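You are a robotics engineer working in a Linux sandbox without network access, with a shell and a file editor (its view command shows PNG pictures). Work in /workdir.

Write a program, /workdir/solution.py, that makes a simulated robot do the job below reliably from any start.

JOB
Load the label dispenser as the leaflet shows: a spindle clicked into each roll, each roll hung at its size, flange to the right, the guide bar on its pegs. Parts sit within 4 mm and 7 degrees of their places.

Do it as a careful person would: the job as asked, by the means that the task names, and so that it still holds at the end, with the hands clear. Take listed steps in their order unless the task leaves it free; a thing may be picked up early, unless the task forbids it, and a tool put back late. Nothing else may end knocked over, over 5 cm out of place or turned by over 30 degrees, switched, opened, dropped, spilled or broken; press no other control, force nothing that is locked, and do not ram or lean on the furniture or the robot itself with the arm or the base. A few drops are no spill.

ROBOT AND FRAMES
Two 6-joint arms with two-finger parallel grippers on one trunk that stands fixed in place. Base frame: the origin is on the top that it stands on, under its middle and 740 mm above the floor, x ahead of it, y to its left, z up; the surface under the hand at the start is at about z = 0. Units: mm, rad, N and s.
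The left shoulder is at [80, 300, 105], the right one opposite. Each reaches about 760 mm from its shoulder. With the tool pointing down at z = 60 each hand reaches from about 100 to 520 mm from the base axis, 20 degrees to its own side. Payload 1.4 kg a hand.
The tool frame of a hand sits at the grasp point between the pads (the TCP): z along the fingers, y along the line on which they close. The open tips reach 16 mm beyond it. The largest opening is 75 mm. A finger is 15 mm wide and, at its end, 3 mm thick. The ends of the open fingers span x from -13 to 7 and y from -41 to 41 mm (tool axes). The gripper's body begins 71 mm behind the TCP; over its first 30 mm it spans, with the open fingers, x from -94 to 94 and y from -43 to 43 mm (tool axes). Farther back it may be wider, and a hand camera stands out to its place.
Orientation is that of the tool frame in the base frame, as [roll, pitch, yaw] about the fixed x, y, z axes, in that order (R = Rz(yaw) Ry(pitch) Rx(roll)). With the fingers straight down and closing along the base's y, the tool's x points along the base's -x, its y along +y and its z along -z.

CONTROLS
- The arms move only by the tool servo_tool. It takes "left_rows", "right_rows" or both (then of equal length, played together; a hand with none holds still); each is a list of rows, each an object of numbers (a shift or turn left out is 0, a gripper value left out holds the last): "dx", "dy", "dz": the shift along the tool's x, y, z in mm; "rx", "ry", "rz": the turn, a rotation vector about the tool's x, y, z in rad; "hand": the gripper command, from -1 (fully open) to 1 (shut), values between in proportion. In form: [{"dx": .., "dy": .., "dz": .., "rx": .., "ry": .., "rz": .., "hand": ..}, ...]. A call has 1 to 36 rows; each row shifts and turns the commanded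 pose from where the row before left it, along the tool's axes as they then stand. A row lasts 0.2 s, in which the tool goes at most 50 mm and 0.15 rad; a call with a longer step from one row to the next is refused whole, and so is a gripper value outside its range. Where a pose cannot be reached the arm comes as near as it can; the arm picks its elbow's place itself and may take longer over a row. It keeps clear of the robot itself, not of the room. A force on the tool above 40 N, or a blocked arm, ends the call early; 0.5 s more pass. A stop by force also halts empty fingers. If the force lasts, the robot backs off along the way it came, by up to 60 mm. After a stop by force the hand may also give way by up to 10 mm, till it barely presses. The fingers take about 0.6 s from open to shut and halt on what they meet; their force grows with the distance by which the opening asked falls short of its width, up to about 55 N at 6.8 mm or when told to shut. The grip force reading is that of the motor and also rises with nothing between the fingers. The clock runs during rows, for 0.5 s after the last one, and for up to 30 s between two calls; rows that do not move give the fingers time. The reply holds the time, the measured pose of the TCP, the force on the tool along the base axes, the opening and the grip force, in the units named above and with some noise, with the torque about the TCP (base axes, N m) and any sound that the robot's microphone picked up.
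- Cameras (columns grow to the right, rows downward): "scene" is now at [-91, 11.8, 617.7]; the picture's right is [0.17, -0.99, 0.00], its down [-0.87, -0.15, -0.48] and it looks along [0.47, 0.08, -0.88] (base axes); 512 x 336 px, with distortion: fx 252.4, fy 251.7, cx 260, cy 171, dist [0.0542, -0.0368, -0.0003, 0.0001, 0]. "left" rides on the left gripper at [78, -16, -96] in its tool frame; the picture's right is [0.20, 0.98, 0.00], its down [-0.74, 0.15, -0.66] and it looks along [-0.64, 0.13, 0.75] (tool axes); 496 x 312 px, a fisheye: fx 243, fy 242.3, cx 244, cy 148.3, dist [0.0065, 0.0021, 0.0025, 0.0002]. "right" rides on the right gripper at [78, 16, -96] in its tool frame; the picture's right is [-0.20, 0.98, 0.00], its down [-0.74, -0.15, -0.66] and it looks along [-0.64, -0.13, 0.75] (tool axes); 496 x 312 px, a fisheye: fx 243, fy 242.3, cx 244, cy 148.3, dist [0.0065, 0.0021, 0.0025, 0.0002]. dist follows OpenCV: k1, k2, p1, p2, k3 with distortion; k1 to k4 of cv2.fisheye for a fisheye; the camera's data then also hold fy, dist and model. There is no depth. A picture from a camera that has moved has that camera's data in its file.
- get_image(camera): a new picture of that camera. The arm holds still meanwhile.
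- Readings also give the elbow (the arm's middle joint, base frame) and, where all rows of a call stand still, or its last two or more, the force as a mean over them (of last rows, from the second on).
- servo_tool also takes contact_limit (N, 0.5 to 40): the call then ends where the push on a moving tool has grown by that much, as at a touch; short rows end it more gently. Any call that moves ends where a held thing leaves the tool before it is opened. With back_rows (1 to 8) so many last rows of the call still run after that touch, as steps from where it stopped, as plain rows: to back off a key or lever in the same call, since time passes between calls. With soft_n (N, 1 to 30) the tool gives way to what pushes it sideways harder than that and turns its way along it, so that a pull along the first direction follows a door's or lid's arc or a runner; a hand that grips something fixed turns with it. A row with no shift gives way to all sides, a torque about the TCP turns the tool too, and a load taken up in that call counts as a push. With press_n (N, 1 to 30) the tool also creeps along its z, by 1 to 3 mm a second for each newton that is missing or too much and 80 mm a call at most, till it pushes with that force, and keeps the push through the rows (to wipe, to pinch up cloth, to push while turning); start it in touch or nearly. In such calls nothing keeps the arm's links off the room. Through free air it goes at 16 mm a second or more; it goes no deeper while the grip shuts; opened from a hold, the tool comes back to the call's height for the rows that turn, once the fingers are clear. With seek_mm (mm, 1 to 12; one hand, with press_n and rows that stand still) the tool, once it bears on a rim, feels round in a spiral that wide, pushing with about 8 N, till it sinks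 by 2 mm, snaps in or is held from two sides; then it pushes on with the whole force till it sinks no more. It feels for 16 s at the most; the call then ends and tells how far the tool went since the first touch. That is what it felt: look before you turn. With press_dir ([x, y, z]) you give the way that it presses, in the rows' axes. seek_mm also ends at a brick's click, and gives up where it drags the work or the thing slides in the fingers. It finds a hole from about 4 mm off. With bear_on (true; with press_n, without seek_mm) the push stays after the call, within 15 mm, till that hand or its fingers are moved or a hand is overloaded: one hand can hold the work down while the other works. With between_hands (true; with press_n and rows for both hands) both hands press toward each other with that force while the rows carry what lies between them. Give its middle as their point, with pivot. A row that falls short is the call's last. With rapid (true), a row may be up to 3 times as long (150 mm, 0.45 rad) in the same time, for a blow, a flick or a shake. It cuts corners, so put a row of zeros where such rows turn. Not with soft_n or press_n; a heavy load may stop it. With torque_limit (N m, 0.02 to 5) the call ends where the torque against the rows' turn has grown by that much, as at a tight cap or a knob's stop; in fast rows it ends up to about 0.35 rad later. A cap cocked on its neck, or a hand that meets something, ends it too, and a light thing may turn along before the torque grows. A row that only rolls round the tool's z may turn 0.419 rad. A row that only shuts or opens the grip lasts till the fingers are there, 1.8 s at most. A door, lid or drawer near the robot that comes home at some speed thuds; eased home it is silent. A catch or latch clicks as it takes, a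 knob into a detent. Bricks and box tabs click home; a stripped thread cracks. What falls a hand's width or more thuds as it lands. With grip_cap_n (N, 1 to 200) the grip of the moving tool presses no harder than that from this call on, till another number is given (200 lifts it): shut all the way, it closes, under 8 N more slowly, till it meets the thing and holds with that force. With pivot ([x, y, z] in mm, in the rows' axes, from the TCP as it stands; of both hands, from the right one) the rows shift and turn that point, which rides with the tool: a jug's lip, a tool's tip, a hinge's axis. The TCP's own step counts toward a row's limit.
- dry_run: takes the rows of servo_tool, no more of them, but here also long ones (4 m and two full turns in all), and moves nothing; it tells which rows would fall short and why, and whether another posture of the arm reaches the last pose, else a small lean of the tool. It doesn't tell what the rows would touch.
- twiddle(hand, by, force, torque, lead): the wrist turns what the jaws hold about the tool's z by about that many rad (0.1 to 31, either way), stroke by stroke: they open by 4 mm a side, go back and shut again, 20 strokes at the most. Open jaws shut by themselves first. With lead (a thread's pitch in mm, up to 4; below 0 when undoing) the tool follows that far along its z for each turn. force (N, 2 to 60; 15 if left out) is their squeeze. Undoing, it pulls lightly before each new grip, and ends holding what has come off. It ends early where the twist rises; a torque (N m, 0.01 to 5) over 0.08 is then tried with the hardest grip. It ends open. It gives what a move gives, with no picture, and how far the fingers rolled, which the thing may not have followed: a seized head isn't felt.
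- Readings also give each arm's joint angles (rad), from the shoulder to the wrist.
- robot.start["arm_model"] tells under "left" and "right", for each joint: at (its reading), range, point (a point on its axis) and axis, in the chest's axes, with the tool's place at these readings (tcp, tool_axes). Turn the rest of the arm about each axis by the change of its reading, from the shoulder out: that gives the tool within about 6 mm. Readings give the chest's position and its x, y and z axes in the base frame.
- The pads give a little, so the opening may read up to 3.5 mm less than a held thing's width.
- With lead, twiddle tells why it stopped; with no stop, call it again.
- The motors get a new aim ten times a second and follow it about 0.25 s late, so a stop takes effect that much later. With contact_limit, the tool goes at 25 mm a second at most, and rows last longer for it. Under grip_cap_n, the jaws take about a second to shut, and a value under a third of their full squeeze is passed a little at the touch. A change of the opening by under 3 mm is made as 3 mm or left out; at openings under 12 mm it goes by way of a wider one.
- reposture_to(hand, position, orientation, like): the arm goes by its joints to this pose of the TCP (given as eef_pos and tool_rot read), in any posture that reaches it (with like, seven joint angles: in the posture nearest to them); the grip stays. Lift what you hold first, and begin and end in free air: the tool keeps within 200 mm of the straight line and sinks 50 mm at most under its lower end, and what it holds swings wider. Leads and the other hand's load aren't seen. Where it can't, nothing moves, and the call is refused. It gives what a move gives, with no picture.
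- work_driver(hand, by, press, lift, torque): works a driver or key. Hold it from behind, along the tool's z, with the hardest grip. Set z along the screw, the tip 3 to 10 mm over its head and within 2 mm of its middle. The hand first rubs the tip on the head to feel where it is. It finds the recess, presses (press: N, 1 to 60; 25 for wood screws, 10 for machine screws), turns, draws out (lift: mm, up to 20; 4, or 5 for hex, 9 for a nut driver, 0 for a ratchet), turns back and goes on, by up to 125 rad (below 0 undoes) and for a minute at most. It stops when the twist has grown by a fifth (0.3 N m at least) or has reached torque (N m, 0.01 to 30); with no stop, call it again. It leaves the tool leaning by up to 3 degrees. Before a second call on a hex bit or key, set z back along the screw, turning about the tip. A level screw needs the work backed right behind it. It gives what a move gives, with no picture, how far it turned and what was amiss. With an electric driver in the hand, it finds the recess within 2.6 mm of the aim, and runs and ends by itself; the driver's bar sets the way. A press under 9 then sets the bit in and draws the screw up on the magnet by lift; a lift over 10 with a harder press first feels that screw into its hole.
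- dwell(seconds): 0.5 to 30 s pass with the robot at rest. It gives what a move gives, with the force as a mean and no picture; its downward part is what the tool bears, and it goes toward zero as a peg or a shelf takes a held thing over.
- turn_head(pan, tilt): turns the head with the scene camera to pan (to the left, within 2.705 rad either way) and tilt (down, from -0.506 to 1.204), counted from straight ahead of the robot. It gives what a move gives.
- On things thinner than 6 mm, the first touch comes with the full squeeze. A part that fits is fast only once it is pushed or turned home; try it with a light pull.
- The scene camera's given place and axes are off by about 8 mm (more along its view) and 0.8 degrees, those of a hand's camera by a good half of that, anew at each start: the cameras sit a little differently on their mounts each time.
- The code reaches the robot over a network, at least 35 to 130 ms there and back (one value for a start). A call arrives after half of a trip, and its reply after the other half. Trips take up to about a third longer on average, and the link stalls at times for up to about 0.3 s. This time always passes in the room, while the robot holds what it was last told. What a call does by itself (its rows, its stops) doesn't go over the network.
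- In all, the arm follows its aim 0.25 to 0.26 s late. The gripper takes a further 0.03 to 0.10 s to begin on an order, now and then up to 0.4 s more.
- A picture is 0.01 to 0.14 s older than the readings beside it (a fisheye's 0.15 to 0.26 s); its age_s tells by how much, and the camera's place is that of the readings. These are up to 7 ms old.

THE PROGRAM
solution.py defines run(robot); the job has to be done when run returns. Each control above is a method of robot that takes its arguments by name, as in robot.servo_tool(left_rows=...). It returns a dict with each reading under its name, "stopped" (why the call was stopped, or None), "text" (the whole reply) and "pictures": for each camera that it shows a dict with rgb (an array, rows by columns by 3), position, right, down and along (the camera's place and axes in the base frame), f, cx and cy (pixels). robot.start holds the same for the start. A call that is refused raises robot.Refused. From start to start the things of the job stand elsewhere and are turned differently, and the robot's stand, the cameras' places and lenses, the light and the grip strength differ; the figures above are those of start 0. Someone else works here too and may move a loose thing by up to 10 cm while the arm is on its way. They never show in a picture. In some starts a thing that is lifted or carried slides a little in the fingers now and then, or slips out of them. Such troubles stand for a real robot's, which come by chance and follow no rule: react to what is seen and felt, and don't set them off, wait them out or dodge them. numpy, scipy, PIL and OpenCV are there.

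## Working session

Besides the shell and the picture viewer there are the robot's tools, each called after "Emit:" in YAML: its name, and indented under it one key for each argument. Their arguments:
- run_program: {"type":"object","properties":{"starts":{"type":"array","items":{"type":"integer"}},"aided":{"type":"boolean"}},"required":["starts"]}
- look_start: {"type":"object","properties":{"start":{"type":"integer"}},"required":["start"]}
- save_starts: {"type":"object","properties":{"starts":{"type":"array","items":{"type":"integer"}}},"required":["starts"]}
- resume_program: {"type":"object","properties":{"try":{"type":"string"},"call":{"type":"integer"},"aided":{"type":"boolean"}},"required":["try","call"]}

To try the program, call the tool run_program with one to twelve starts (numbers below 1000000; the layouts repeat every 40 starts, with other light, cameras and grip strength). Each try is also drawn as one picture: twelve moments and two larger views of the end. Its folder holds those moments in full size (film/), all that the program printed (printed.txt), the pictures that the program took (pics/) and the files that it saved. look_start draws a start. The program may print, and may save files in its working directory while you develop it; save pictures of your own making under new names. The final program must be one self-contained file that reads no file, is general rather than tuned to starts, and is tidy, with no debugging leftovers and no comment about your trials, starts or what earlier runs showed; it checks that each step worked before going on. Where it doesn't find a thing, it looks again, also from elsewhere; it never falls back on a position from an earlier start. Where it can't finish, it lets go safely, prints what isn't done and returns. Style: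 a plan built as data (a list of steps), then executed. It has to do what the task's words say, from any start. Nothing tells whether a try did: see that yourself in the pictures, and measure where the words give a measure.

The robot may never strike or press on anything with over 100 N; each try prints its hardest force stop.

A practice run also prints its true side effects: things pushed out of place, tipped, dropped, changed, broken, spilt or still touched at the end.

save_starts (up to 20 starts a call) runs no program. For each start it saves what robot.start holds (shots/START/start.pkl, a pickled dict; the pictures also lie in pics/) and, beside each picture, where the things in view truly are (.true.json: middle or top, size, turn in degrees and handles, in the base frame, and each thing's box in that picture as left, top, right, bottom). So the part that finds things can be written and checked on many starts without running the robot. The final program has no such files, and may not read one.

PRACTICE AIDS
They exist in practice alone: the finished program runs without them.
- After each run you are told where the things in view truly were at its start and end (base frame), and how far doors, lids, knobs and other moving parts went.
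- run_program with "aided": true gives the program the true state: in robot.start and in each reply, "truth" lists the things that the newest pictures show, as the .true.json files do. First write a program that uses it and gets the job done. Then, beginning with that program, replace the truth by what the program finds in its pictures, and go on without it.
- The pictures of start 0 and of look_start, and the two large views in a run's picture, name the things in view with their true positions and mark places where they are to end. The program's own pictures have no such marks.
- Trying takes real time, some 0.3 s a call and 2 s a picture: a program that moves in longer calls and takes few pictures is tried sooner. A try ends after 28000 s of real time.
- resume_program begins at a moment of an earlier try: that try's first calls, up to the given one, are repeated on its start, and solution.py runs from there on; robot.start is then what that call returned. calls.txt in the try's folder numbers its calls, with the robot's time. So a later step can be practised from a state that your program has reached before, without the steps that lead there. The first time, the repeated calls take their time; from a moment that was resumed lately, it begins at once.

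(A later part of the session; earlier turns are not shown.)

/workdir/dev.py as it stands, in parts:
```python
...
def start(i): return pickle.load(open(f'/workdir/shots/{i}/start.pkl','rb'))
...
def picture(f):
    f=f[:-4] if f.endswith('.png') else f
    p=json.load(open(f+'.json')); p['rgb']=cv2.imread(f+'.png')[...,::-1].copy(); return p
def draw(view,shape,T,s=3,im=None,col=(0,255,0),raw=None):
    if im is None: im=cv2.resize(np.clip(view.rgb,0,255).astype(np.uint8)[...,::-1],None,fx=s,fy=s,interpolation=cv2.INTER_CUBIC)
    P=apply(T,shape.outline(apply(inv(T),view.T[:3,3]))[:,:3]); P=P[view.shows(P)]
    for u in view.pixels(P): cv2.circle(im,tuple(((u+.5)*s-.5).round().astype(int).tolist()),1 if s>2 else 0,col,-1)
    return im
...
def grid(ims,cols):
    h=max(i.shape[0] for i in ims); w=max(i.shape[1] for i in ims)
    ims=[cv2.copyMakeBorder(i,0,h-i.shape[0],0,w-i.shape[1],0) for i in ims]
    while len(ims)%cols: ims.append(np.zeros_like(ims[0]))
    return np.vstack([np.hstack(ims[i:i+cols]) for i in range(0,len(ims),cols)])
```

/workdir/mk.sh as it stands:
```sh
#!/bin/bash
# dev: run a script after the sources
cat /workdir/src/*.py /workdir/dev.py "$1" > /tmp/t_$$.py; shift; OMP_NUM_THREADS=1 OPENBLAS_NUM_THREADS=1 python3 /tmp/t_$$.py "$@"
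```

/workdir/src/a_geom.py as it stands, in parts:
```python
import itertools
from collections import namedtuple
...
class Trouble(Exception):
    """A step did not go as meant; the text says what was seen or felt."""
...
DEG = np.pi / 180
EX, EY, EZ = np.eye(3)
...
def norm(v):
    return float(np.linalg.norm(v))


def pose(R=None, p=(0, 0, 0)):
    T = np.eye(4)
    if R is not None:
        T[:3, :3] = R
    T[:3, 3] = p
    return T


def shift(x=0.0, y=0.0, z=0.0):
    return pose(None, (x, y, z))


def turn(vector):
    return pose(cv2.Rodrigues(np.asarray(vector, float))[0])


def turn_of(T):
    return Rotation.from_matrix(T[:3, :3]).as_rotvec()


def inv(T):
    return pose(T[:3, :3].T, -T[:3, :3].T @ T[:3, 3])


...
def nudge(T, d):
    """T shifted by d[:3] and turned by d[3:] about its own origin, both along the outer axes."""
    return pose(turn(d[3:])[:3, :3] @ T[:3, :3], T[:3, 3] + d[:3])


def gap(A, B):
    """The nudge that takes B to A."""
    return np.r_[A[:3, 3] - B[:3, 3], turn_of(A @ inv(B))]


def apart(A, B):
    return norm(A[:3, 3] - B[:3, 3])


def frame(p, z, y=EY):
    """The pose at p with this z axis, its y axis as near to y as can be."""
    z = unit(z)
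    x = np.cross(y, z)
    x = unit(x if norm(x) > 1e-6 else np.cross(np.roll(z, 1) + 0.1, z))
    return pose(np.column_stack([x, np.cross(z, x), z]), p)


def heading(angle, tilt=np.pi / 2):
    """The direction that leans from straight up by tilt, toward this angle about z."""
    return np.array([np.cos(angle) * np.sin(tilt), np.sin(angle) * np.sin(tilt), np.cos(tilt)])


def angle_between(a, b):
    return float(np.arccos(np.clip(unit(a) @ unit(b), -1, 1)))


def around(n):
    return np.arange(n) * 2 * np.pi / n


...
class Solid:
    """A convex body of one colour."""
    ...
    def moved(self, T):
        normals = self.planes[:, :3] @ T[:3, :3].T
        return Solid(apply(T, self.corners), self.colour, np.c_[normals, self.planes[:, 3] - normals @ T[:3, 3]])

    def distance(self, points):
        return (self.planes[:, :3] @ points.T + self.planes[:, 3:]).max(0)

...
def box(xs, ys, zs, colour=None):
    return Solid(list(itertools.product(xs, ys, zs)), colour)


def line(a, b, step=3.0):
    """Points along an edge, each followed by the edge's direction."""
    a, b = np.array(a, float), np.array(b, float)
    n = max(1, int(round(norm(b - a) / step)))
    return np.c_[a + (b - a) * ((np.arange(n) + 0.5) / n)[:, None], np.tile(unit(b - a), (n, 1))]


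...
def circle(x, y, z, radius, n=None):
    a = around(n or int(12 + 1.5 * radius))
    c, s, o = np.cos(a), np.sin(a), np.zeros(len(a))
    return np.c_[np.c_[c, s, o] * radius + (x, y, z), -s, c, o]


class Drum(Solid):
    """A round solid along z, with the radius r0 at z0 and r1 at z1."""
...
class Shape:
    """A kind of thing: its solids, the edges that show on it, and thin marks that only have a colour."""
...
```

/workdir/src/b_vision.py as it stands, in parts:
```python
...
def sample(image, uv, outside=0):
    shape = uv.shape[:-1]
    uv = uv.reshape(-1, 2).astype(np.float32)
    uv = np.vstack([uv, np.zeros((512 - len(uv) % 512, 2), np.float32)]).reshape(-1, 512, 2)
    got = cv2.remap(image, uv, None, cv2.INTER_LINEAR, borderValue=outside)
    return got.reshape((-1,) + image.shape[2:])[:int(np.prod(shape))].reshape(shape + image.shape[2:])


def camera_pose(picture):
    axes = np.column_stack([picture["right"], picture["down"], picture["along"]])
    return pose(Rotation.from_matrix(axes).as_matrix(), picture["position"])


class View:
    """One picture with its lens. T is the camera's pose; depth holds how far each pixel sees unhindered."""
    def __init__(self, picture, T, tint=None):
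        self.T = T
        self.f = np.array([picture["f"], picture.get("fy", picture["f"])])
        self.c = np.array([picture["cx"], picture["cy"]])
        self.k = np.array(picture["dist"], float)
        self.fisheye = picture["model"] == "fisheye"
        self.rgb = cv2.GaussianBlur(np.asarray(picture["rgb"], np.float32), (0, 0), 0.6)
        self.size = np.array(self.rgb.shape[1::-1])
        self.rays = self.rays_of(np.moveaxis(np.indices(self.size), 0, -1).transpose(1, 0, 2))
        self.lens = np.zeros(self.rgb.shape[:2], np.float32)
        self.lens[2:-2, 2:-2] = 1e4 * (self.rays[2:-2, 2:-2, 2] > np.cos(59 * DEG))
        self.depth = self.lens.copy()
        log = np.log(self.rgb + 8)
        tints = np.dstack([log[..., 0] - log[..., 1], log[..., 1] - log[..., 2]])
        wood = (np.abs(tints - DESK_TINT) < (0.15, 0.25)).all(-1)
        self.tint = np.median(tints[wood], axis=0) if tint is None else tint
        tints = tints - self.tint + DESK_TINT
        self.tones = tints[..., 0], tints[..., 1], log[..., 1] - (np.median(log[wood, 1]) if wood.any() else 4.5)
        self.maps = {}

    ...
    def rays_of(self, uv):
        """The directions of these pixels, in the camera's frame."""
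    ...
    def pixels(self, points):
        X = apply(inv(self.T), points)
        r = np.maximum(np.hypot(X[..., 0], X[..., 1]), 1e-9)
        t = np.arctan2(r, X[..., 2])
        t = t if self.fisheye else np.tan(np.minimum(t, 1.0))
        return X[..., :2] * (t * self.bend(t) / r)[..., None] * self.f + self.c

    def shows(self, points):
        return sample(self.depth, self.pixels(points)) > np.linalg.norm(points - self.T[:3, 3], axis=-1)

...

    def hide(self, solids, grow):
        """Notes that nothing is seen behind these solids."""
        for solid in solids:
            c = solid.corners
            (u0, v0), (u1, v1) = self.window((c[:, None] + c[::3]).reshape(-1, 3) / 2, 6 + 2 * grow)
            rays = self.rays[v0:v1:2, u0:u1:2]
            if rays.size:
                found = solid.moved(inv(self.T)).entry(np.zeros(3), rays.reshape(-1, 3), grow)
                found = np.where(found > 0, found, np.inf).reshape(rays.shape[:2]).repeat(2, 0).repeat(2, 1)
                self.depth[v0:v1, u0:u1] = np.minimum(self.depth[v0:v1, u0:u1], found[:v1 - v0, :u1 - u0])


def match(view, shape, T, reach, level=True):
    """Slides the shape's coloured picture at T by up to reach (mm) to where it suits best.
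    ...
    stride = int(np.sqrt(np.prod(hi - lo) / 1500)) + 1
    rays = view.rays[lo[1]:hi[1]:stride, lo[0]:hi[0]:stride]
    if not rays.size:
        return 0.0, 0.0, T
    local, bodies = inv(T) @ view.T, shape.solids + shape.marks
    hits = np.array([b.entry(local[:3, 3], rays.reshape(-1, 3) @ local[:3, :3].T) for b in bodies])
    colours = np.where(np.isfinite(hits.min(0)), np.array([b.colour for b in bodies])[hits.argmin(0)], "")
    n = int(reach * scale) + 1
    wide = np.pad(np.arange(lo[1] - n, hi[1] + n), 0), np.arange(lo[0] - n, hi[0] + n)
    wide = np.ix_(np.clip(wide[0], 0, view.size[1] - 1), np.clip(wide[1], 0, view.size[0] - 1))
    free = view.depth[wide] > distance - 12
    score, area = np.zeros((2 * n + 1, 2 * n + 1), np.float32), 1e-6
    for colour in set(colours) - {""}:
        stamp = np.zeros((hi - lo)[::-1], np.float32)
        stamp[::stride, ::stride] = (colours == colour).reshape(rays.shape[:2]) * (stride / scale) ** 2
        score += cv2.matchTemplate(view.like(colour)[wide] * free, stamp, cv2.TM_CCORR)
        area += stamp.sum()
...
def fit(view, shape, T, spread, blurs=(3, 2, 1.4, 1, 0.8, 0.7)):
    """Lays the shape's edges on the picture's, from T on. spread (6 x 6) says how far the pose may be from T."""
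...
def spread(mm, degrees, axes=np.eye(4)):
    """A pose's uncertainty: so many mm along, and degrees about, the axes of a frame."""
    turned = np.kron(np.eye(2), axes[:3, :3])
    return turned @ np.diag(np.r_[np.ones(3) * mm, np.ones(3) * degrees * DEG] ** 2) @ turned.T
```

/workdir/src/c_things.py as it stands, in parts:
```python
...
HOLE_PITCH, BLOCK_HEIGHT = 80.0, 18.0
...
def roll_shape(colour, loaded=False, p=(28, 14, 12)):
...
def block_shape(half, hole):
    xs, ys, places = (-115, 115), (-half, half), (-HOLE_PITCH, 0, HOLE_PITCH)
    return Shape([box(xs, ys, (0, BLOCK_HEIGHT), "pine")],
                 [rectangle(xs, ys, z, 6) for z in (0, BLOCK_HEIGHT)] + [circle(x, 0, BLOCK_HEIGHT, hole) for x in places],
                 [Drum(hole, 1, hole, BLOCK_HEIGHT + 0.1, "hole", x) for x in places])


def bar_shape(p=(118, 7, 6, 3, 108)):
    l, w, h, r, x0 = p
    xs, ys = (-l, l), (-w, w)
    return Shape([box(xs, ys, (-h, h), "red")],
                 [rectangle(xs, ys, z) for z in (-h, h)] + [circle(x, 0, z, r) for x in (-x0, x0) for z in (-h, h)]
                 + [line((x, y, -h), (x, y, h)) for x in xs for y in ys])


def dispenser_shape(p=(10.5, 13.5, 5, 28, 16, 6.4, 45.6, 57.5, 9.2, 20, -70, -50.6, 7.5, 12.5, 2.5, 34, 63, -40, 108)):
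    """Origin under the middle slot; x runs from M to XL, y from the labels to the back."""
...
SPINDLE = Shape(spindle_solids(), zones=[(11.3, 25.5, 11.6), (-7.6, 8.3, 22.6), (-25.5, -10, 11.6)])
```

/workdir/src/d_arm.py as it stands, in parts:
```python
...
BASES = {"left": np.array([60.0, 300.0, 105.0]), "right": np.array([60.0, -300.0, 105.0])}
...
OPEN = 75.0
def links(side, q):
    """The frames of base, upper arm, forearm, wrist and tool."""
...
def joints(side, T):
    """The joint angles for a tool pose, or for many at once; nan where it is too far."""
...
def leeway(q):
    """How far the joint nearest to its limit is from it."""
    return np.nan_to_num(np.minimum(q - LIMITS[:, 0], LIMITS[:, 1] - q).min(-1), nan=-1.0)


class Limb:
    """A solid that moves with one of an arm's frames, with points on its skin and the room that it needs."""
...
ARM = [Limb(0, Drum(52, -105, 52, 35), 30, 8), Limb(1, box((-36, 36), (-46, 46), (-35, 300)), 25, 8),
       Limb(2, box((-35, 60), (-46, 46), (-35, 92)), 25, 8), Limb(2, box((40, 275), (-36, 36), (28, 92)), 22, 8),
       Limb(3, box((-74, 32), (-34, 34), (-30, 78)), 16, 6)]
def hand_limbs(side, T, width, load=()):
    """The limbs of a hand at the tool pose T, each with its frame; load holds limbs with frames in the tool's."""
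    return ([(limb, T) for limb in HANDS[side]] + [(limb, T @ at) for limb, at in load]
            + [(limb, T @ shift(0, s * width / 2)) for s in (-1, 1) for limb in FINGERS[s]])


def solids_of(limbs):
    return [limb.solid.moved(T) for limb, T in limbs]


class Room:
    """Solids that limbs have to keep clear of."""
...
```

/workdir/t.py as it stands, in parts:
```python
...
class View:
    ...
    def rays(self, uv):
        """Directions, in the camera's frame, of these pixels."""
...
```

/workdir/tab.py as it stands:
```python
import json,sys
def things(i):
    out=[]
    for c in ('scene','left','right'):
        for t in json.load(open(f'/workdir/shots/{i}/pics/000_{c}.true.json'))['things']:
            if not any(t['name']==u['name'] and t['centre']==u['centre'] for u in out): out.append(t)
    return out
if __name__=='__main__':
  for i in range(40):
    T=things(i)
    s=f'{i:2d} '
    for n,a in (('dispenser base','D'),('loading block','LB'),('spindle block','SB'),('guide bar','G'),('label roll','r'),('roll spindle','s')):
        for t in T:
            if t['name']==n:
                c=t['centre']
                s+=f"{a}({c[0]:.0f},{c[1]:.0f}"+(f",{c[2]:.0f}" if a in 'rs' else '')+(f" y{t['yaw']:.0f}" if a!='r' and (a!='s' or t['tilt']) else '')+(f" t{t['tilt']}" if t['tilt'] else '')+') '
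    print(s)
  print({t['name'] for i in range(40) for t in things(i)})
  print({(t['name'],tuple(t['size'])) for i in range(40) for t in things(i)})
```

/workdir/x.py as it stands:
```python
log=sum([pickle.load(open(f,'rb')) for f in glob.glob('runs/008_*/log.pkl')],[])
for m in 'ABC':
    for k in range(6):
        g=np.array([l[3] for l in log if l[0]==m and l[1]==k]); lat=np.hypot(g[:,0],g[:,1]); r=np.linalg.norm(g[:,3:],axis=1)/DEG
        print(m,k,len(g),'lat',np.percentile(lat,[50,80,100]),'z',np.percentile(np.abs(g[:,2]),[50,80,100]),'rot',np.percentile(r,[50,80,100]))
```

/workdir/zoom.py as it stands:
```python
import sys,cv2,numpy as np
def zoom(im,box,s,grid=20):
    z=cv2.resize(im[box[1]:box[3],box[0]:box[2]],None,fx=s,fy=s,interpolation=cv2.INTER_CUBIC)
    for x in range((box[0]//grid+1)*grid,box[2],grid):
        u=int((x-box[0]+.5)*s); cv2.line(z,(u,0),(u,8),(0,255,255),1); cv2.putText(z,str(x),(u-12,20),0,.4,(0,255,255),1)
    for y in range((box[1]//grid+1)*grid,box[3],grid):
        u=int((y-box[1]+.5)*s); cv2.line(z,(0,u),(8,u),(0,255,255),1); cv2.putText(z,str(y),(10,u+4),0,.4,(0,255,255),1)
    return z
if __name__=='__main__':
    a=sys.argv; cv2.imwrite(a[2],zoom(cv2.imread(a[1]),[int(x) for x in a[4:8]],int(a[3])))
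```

```bash
cd /workdir
cat > src/e_motion.py <<'E'
# ---------------------------------------------------------------- moving an arm

HOME = np.array([0, -0.5, 2.0, 0.3, np.pi / 2, 0])
FRICTION = np.array([0.2, 0.3, 0.28, 0.2, 0.25, 0.2]) * DEG     # how far a joint trails its aim
ROW_KEYS = ("dx", "dy", "dz", "rx", "ry", "rz")


class Arm:
    """One arm: what it reads, what it was told, how it errs and what it holds."""

    def __init__(self, robot, side):
        self.robot, self.side = robot, side
        self.read(robot.start)
        self.aim, self.way = self.q, np.zeros(6)
        self.offsets = np.zeros(6)              # true joint angles less the read ones
        self.mount = inv(self.T) @ camera_pose(robot.start["pictures"][side])
        self.load = self.grip = None            # the thing held, and its pose in the tool's frame

    def read(self, reply):
        R = Rotation.from_euler("xyz", reply[self.side + "_tool_rot"]).as_matrix()
        self.q = joints(self.side, pose(R, reply[self.side + "_eef_pos"]))
        self.width, self.force = reply[self.side + "_width"], np.array(reply[self.side + "_force"])

    def frames(self, q):
        return links(self.side, q + self.offsets)

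    @property
    def T(self):
        return self.frames(self.q)[4]

    def solve(self, T):
        return joints(self.side, T) - self.offsets

    def burden(self):
        return carried(self.load.shape, self.grip) if self.load else ()

    def solids(self, q=None, width=None):
        frames = self.frames(self.q if q is None else q)
        return solids_of(hand_limbs(self.side, frames[4], self.width if width is None else width)
                         + [(limb, frames[limb.link]) for limb in ARM])

    def clearance(self, q, room, width, load=(), most=20.0, least=0.0):
        """The narrowest gap between this arm at q and the room or its own base and upper arm."""
        frames = self.frames(q)
        hand = hand_limbs(self.side, frames[4], width, load)
        most = room.clearance(hand + [(limb, frames[limb.link]) for limb in ARM[1:]], most, least)
        if most >= least and norm((frames[4][:3, 3] - BASES[self.side])[:2]) < 260:
            most = Room(solids_of([(limb, frames[limb.link]) for limb in ARM[:2]])).clearance(hand, most, least)
        return most

    def rows(self, aim, pace):
        """Rows from the present aim straight through joint space, pace mm each, eased at both ends."""
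        A, B = links(self.side, self.aim)[4], links(self.side, aim)[4]
        length = max(apart(A, B), 330 * norm(turn_of(inv(A) @ B)), 480 * np.abs(aim - self.aim).max())
        for n in itertools.count(int(length / pace) + 1):
            speeds = np.minimum(np.minimum(np.arange(1, n + 1), np.arange(n, 0, -1)), 2)
            poses = [A] + [links(self.side, self.aim + (aim - self.aim) * f)[4] for f in speeds.cumsum() / speeds.sum()]
            steps = np.array([gap(inv(P) @ Q, np.eye(4)) for P, Q in zip(poses, poses[1:])])
            if (np.linalg.norm(steps.reshape(-1, 2, 3), axis=2) < (pace, 0.145)).all():
                self.aim = aim
                return [dict(zip(ROW_KEYS, step)) for step in steps.tolist()]

    def send(self, rows, **options):
        """Plays the rows; gives why they were stopped, if they were."""
        for first in range(0, len(rows), 36):
            reply = self.robot.servo_tool(**{self.side + "_rows": rows[first:first + 36]}, **options)
            self.read(reply)
            self.heard = reply["text"]
            if reply["stopped"]:
                self.aim, self.way = self.q, np.zeros(6)
                return reply["stopped"]

    def move(self, postures, pace=45.0, **options):
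        """Through these postures, each aimed at so far beyond as the joints will trail."""
        rows, at = [], self.q
        for q in postures:
            way = np.where(np.abs(q - at) > 0.06 * DEG, np.sign(q - at), self.way)
            lead = FRICTION * (way - self.way) * np.where(np.abs(q - at) > FRICTION, 1, 0.5)
            far = np.abs(q - at).max() > 0.15
            rows += self.rows(q + FRICTION * way if far else self.aim + q - at + lead, pace) + [{}]
            self.way, at = way, q
        stopped = self.send(rows, **options)
        if stopped:
            raise Trouble(f"the {self.side} arm was stopped: {stopped}")

    def straight(self, T):
        """Postures along the straight line from here to the tool pose T."""
        step = gap(T, self.T)
        n = int(max(norm(step[:3]) / 35, norm(step[3:]) / 0.2)) + 1
        postures = [self.solve(nudge(self.T, step * (k + 1) / n)) for k in range(n)]
        if leeway(np.array(postures)).min() < -0.01:
            raise Trouble(f"the {self.side} arm does not reach")
        return postures

    def glide(self, T, within=None, pace=14.0):
        """Straight to T; corrects until the readings are within so many mm across, and thrice that in height."""
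        for _ in range(7):
            self.move(self.straight(T), pace)
            miss = gap(T, self.T)
            if within is None or norm(miss * (1, 1, 1 / 3, 40, 40, 40)) < within:
                break
        return norm(miss[:3])

    def open_to(self, width):
        self.send([{"hand": float(np.clip(1 - 2 * width / OPEN, -1, 1))}, {}])


@lru_cache(maxsize=None)
def limbs_of(shape):
    return [Limb(4, solid, 4, 0) for solid in shape.solids]


def carried(shape, grip):
    return [(limb, grip) for limb in limbs_of(shape)]


def route(arm, goal, room, margin):
    """Postures from here to the goal that keep the margin, or near both ends as much as these do."""
    width, load, ends = max(arm.width, 0), arm.burden(), (arm.q, goal)
    gaps = [arm.clearance(q, room, width, load, margin, -99) - 1.5 for q in ends]

    def free(a, b):
        n = int(np.abs(a - b).max() / 0.03) + 2
        for f in sorted(range(1, n + 1), key=lambda k: -(k & -k)):
            q = a + (b - a) * f / n
            need = min(margin, *(g + 70 * np.abs(q - end).max() for g, end in zip(gaps, ends)))
            if arm.clearance(q, room, width, load, need + 0.1, need) < need:
                return False
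        return True

    if free(*ends):
        return [goal]
    chance = np.random.default_rng(0)
    vias = [arm.solve(shift(0, 0, up) @ arm.frames(q)[4] @ shift(0, 0, -back))
            for q in (*ends, (arm.q + goal) / 2) for up in (0, 40, 90, 160) for back in (0, 50)]
    vias += [chance.dirichlet((1, 1, 1)) @ np.array([*ends, HOME]) + chance.normal(0, 0.25, 6) for _ in range(70)]
    vias = [q for q in vias + [HOME] if leeway(q) > 0.03]

    def length(postures):
        return np.linalg.norm(np.diff([arm.q, *postures, goal], axis=0) * (1, 1, 1, 0.6, 0.5, 0.4), axis=1).sum()

    first, last = [], []
    for q in sorted(vias, key=lambda via: length([via])):
        begins, finishes = free(arm.q, q), free(q, goal)
        if begins and finishes:
            return [q, goal]
        first, last = first + [q] * begins, last + [q] * finishes
    for a, b in sorted(itertools.product(first, last), key=length)[:200]:
        if free(a, b):
            return [a, b, goal]
    raise Trouble(f"the {arm.side} arm has no free way")


E
python3 - <<'E'
import re
s=open('/workdir/src/c_things.py').read()
s+='''ROLLS = {colour: roll_shape(colour) for colour in ("white", "black", "blue")}
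LOADED = {colour: roll_shape(colour, True) for colour in ROLLS}
LOADING_BLOCK, SPINDLE_BLOCK = block_shape(33, 10), block_shape(22, 7)
BAR, DISPENSER = bar_shape(), dispenser_shape()
CONE, DISH = Shape([Drum(17.5, -21, 14, 21, "white")]), Shape([Drum(29, -5.5, 29, 5.5, "grey")])


class Thing:
    def __init__(self, name, shape, T):
        self.name, self.shape, self.T = name, shape, T

    def solids(self):
        return [solid.moved(self.T) for solid in self.shape.solids]


'''
open('/workdir/src/c_things.py','w').write(s)
s=open('/workdir/src/b_vision.py').read()
s=s.replace('''    def hide(self, solids, grow):
        """Notes that nothing is seen behind these solids."""
        for solid in solids:''','''    def behind(self, solids, grow):
        """This view, with nothing seen behind these solids, grown by so many mm."""
        view = copy.copy(self)
        view.depth = depth = self.depth.copy()
        for solid in solids:''')
s=s.replace('''                self.depth[v0:v1, u0:u1] = np.minimum(self.depth[v0:v1, u0:u1], found[:v1 - v0, :u1 - u0])
''','''                depth[v0:v1, u0:u1] = np.minimum(depth[v0:v1, u0:u1], found[:v1 - v0, :u1 - u0])
        return view
''')
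s=s.replace('''        self.lens = np.zeros(self.rgb.shape[:2], np.float32)
        self.lens[2:-2, 2:-2] = 1e4 * (self.rays[2:-2, 2:-2, 2] > np.cos(59 * DEG))
        self.depth = self.lens.copy()
''','''        self.depth = np.pad(1e4 * (self.rays[2:-2, 2:-2, 2] > np.cos(59 * DEG)), 2).astype(np.float32)
''')
s=s.replace("self.tint = np.median(tints[wood], axis=0) if tint is None else tint","self.tint = np.median(tints[wood], axis=0) if tint is None else tint")
s=s.replace("wide = np.pad(np.arange(lo[1] - n, hi[1] + n), 0), np.arange(lo[0] - n, hi[0] + n)","wide = np.arange(lo[1] - n, hi[1] + n), np.arange(lo[0] - n, hi[0] + n)")
open('/workdir/src/b_vision.py','w').write(s)
s=open('/workdir/src/a_geom.py').read().replace("import itertools","import copy\nimport itertools")
open('/workdir/src/a_geom.py','w').write(s)
E
python3 - <<'E'
import json,numpy as np
for i in range(0,40,3):
    o=[]
    for c in ('scene','left','right'):
        for t in json.load(open(f'/workdir/shots/{i}/pics/000_{c}.true.json'))['things']:
            if 'leaflet' in t['name']: o.append((t['name'][:5],tuple(t['centre'][:2]),t['yaw']))
    print(i,set(o))
E
python3 mont.py v/b.png 3 1.3 runs/007_start{1,10,34}/pics/005_scene.png
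```

```text
0 set()
3 {('threa', (534.0, -550.0), -90.0)}
6 set()
9 set()
12 {('label', (546.0, -45.0), -91.0)}
15 set()
18 set()
21 set()
24 set()
27 {('label', (574.0, -50.0), -90.0)}
30 {('threa', (584.0, -500.0), -90.0)}
33 set()
36 {('label', (558.0, -102.0), -94.0)}
39 set()
```

View /workdir/v/b.png

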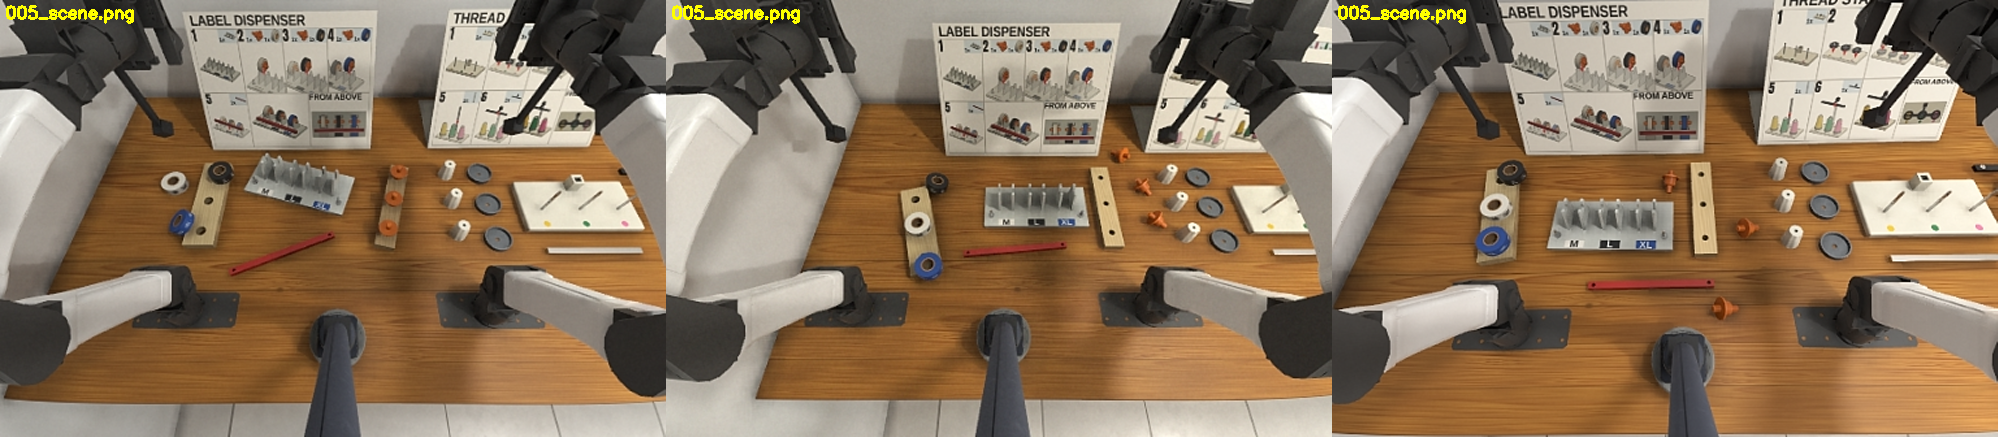

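```bash
cd /workdir && sed -i 's|^HOME = .*|HOME = np.array([0, -0.55, 1.75, 0.1, np.pi / 2, 0])|' src/e_motion.py && cat > src/f_find.py <<'E'
# ---------------------------------------------------------------- finding things in a picture

CELL = 4.0
GROUND = np.moveaxis(np.mgrid[-60:760:CELL, -700:760:CELL, 0:1][..., 0], 0, -1)
LEAFLET_LEAN, LEAFLET_HEIGHT = 0.5, 275.0
Sighting = namedtuple("Sighting", "score T")


def fences(view):
    """Solids for what bounds the desk: the leaning leaflets, the back wall and the wall on the left."""
    wood = ndimage.binary_opening((sample(view.like("desk"), view.pixels(GROUND)) > 0) & view.shows(GROUND))
    parts = ndimage.label(wood)[0]
    wood = (np.bincount(parts.ravel()) > 1500)[parts] & wood
    xs, ys = GROUND[:, 0, 0], GROUND[0, :, 1]
    foot = ndimage.grey_closing(np.maximum((wood * xs[:, None]).max(0), 400), int(110 / CELL))
    edge = ndimage.grey_closing((wood * ys).max(1), int(160 / CELL))
    sure = (xs > 100) & (xs < 520)
    slope = np.clip(np.polyfit(xs[sure], edge[sure], 1)[0], -0.15, 0.15)
    wall = np.percentile((edge - slope * xs)[sure], 60)
    solids = [box((foot.max() + 5, 1200), (-900, 900), (0, 900)),
              Solid([(x, wall + slope * x + d, z) for x in (-400, 900) for d in (0, 300) for z in (0, 900)])]
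    for k in range(0, len(ys) - 6, 6):
        x = foot[k:k + 7].min()
        if x < foot.max() - 40 and ys[k] < wall - 30:
            solids.append(Solid([(x + d, y, z) for y in ys[[k, k + 6]] for d, z in (
                (0, 0), (LEAFLET_LEAN * LEAFLET_HEIGHT, LEAFLET_HEIGHT), (300, LEAFLET_HEIGHT), (300, 0))]))
    return solids


def spots(view, colour, size, count, bounds):
    """Places over the desk, within the bounds, where the colour is thickest."""
    level = GROUND + (0, 0, 15)
    like = np.maximum(sample(view.like(colour), view.pixels(level)), 0) * view.shows(level)
    like = ndimage.gaussian_filter(like, size / CELL / 4)
    peaks = (like == ndimage.maximum_filter(like, int(size / CELL))) & (like > 0.12)
    places = level[peaks][np.argsort(-like[peaks])]
    return places[np.min([s.distance(places) for s in bounds], axis=0) > -10][:count]


def resting(shape, place, R, level=0.0):
    """The pose at this place in which the shape, turned by R, touches the level."""
    return pose(R, (place[0], place[1], level - (shape.corners @ R[2]).min()))


def leans(*tilts):
    """Turns that lean z by so many degrees, in so many directions."""
    return [frame((0, 0, 0), heading(a, tilt * DEG))[:3, :3] for tilt, n in tilts for a in around(n)]


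def yaws(n, part=1.0):
    return [turn(a * part * EZ)[:3, :3] for a in around(n)]


FLAT = spread((12, 12, 0.3), (0.3, 0.3, 8))
LOOSE = spread((8, 8, 5), 10)


def settle(view, shape, poses, reach, allowed, level=True, tries=3):
    """The best fit of the shape near any of these poses; its score is from 0 to 1."""
    matches = sorted((match(view, shape, T, reach, level) for T in poses), key=lambda m: -m[0])
    best = Sighting(0.0, poses[0])
    for _, share, T in matches[:tries]:
        if share > 0.1:
            T = match(view, shape, T, 4, level)[2]
            blurs = (3, 2, 1.4, 1, 0.8, 0.7) if apart(T, view.T) < 400 else (1.5, 1, 0.8, 0.7)
            found = fit(view, shape, T, allowed, blurs)
            share = match(view, shape, found.T, 0, level)[1]
            best = max(best, Sighting(np.sqrt(max(share, 0) * found.support), found.T), key=lambda s: s.score)
    return best


Kind = namedtuple("Kind", "colour size turns levels allowed least")
ROLL_TURNS = leans((0, 1), (20, 6), (36, 10), (62, 10), (90, 12))
KINDS = {
    DISPENSER: Kind("grey", 130, yaws(36), (0,), FLAT, 0.45),
    LOADING_BLOCK: Kind("pine", 110, yaws(18, 0.5), (0,), FLAT, 0.3),
    SPINDLE_BLOCK: Kind("pine", 110, yaws(18, 0.5), (0,), FLAT, 0.3),
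    BAR: Kind("red", 120, yaws(36, 0.5), (0,), spread((12, 12, 3), (1, 1, 8)), 0.3),
    CONE: Kind("white", 36, yaws(1), (0,), FLAT, 0.6),
    DISH: Kind("grey", 56, yaws(1), (0,), FLAT, 0.6),
    SPINDLE: Kind("orange", 36, leans((0, 1), (67, 16), (135, 8)), (0,), LOOSE, 0.4),
    **{shape: Kind(colour, 56, ROLL_TURNS, (0, BLOCK_HEIGHT), LOOSE, 0.45) for colour, shape in ROLLS.items()},
    **{shape: Kind(colour, 56, leans((0, 1), (35, 10), (90, 16), (145, 10)), (0,), LOOSE, 0.45)
       for colour, shape in LOADED.items()},
}


def find_at(view, shape, place, reach):
    kind = KINDS[shape]
    poses = [resting(shape, place, R, level) for R in kind.turns for level in (kind.levels if R[2, 2] > 0.99 else (0,))]
    return settle(view, shape, poses, reach, kind.allowed)


def find(view, shape, bounds, count=1):
    """Up to so many things of this shape anywhere on the desk, the surest first."""
    kind, found = KINDS[shape], []
    sightings = [find_at(view, shape, place, 0.55 * kind.size)
                 for place in spots(view, kind.colour, kind.size, count + 7, bounds)]
    for new in sorted(sightings, key=lambda s: -s.score):
        if new.score > kind.least and all(apart(new.T, old.T) > 25 for old in found):
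            found.append(new)
    return found[:count]


E
cat > x.py <<'E'
from tab import things as alltruth
class R: pass
def scene(i):
    r=R(); r.start=start(i); arms=[Arm(r,s) for s in BASES]; p=r.start['pictures']['scene']
    return View(p,camera_pose(p)).behind([s for a in arms for s in a.solids()],3)
ims=[]
for i in [int(a) for a in sys.argv[1:]]:
    t0=time.time(); w=scene(i); F=fences(w); T=alltruth(i); im=None; out=f'{i}:'
    for name,shape,n,ab in (('dispenser base',DISPENSER,1,'D'),('loading block',LOADING_BLOCK,1,'LB'),('spindle block',SPINDLE_BLOCK,1,'SB'),('guide bar',BAR,1,'G'),('cone holder',CONE,3,'c'),('cone dish',DISH,3,'d'),('label roll',ROLLS['white'],1,'w'),('label roll',ROLLS['black'],1,'k'),('label roll',ROLLS['blue'],1,'b'),('roll spindle',SPINDLE,3,'s')):
        S=find(w,shape,F,n+1); out+=' '+ab
        for k,s in enumerate(S):
            d=[(norm(np.array(t['centre'])[:2]-s.T[:2,3]),t) for t in T if t['name']==name]; d,t=min(d,key=lambda x:x[0]) if d else (-1,None)
            out+=f'({s.score:.2f},{d:.0f}'+(f",t{angle_between(s.T[:3,2],EZ)/DEG:.0f}/{t['tilt']}" if ab in 'wkbs' and k<n else '')+')'
            if k<n: im=draw(w,shape,s.T,2,im)
    print(out,round(time.time()-t0,1)); 
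    for f in F[1:]:
        for a,b in itertools.combinations(f.corners[(f.corners[:,2]==0)],2):
            if max(a[0],b[0])<=f.corners[:,0].min()+1 or f is F[1]:
                for u in w.pixels(line(a,b,8)[:,:3]): cv2.circle(im,tuple((u*2).astype(int).tolist()),1,(255,0,255),-1)
    ims.append(im)
cv2.imwrite('v/a.png',grid(ims[:4],2))
E
PYTHONPATH=/workdir ./mk.sh x.py 1 3 9 38
cat > y.py <<'E'
p=picture('runs/007_start10/pics/005_scene'); w=View(p,camera_pose(p))
for uv,z in (((215,119),0),((333,120),0),((206,19),265),((338,20),265)):
    d=w.T[:3,:3]@w.rays_of(uv); print(w.T[:3,3]+d*(z-w.T[2,3])/d[2])
log=pickle.load(open('runs/005_start0/log.pkl','rb'))[:32]
print(np.array([View(l['pic'],np.eye(4)).tint for l in log]).T)
E
./mk.sh y.py
```

```text
[487.18 163.87   0.  ]
[ 481.03 -266.57    0.  ]
[626.14 155.97 265.  ]
[ 619.52 -226.75  265.  ]
[[0.39 0.38 0.37 0.37 0.37 0.37 0.37 0.37 0.37 0.39 0.38 0.38 0.35 0.38 0.39 0.37 0.34 0.35 0.34 0.33 0.34 0.35 0.32 0.34 0.34 0.34 0.34 0.34 0.34 0.32 0.31 0.33]
 [0.64 0.58 0.56 0.56 0.55 0.54 0.58 0.56 0.58 0.64 0.62 0.62 0.49 0.61 0.64 0.56 0.57 0.6  0.59 0.56 0.57 0.59 0.52 0.59 0.58 0.59 0.59 0.6  0.57 0.51 0.48 0.52]]Traceback (most recent call last):
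  File "/tmp/t_2334.py", line 6, in <module>
    import cv2
ModuleNotFoundError: No module named 'cv2'
```

View /workdir/v/a.png

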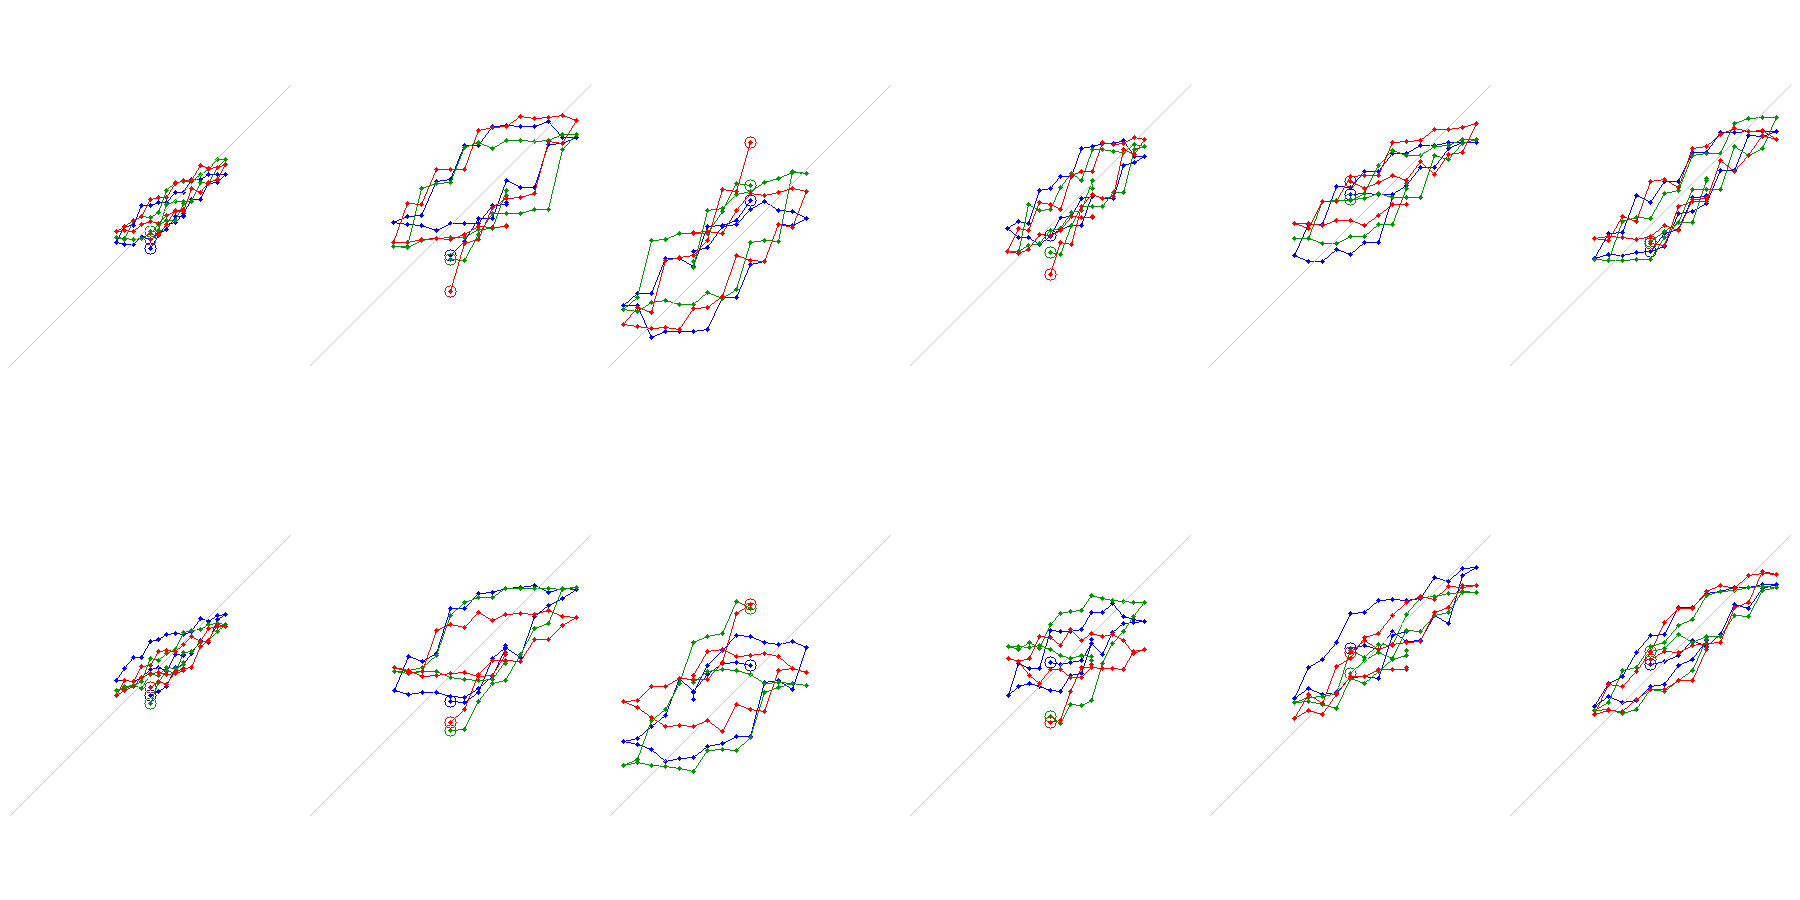

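```bash
cd /workdir && echo "sys.path.insert(0,'/workdir')" >> dev.py && ./mk.sh x.py 1 3 9 38 && python3 zoom.py runs/007_start10/pics/005_scene.png v/b.png 6 195 5 350 130
```

```text
1: D(0.76,20) LB(0.60,8) SB(0.55,425) G(0.75,6) c d(0.65,409)(0.63,429) w(0.77,394,t38/0)(0.54,360) k(0.77,27,t9/0)(0.74,621) b s(0.67,30,t64/0)(0.66,21,t57/0)(0.65,22,t51/0) 2.6
3: D(0.73,16)(0.53,324) LB(0.64,6) SB(0.55,440) G(0.75,9) c d w k(0.57,6,t35/40)(0.56,206) b(0.72,14,t13/0) s(0.70,21,t66/0)(0.64,18,t63/0)(0.58,17,t56/0) 3.7
9: D(0.77,9) LB(0.64,5) SB(0.54,425)(0.41,7) G(0.76,2) c(0.62,534) d(0.63,653) w(0.52,313,t54/39) k(0.77,7,t36/39)(0.66,397) b(0.63,3,t3/0) s(0.77,13,t131/67)(0.69,28,t63/0)(0.65,23,t60/0) 3.2
38: D(0.79,23)(0.47,671) LB(0.63,13)(0.38,439) SB(0.81,14)(0.50,443) G(0.76,12) c(0.72,419)(0.72,516)(0.70,451) d(0.68,588)(0.65,480) w(0.66,391,t16/0)(0.56,337) k(0.85,356,t73/13)(0.67,10) b(0.73,12,t11/13) s(0.75,16,t55/67)(0.45,12,t67/67) 2.9
```

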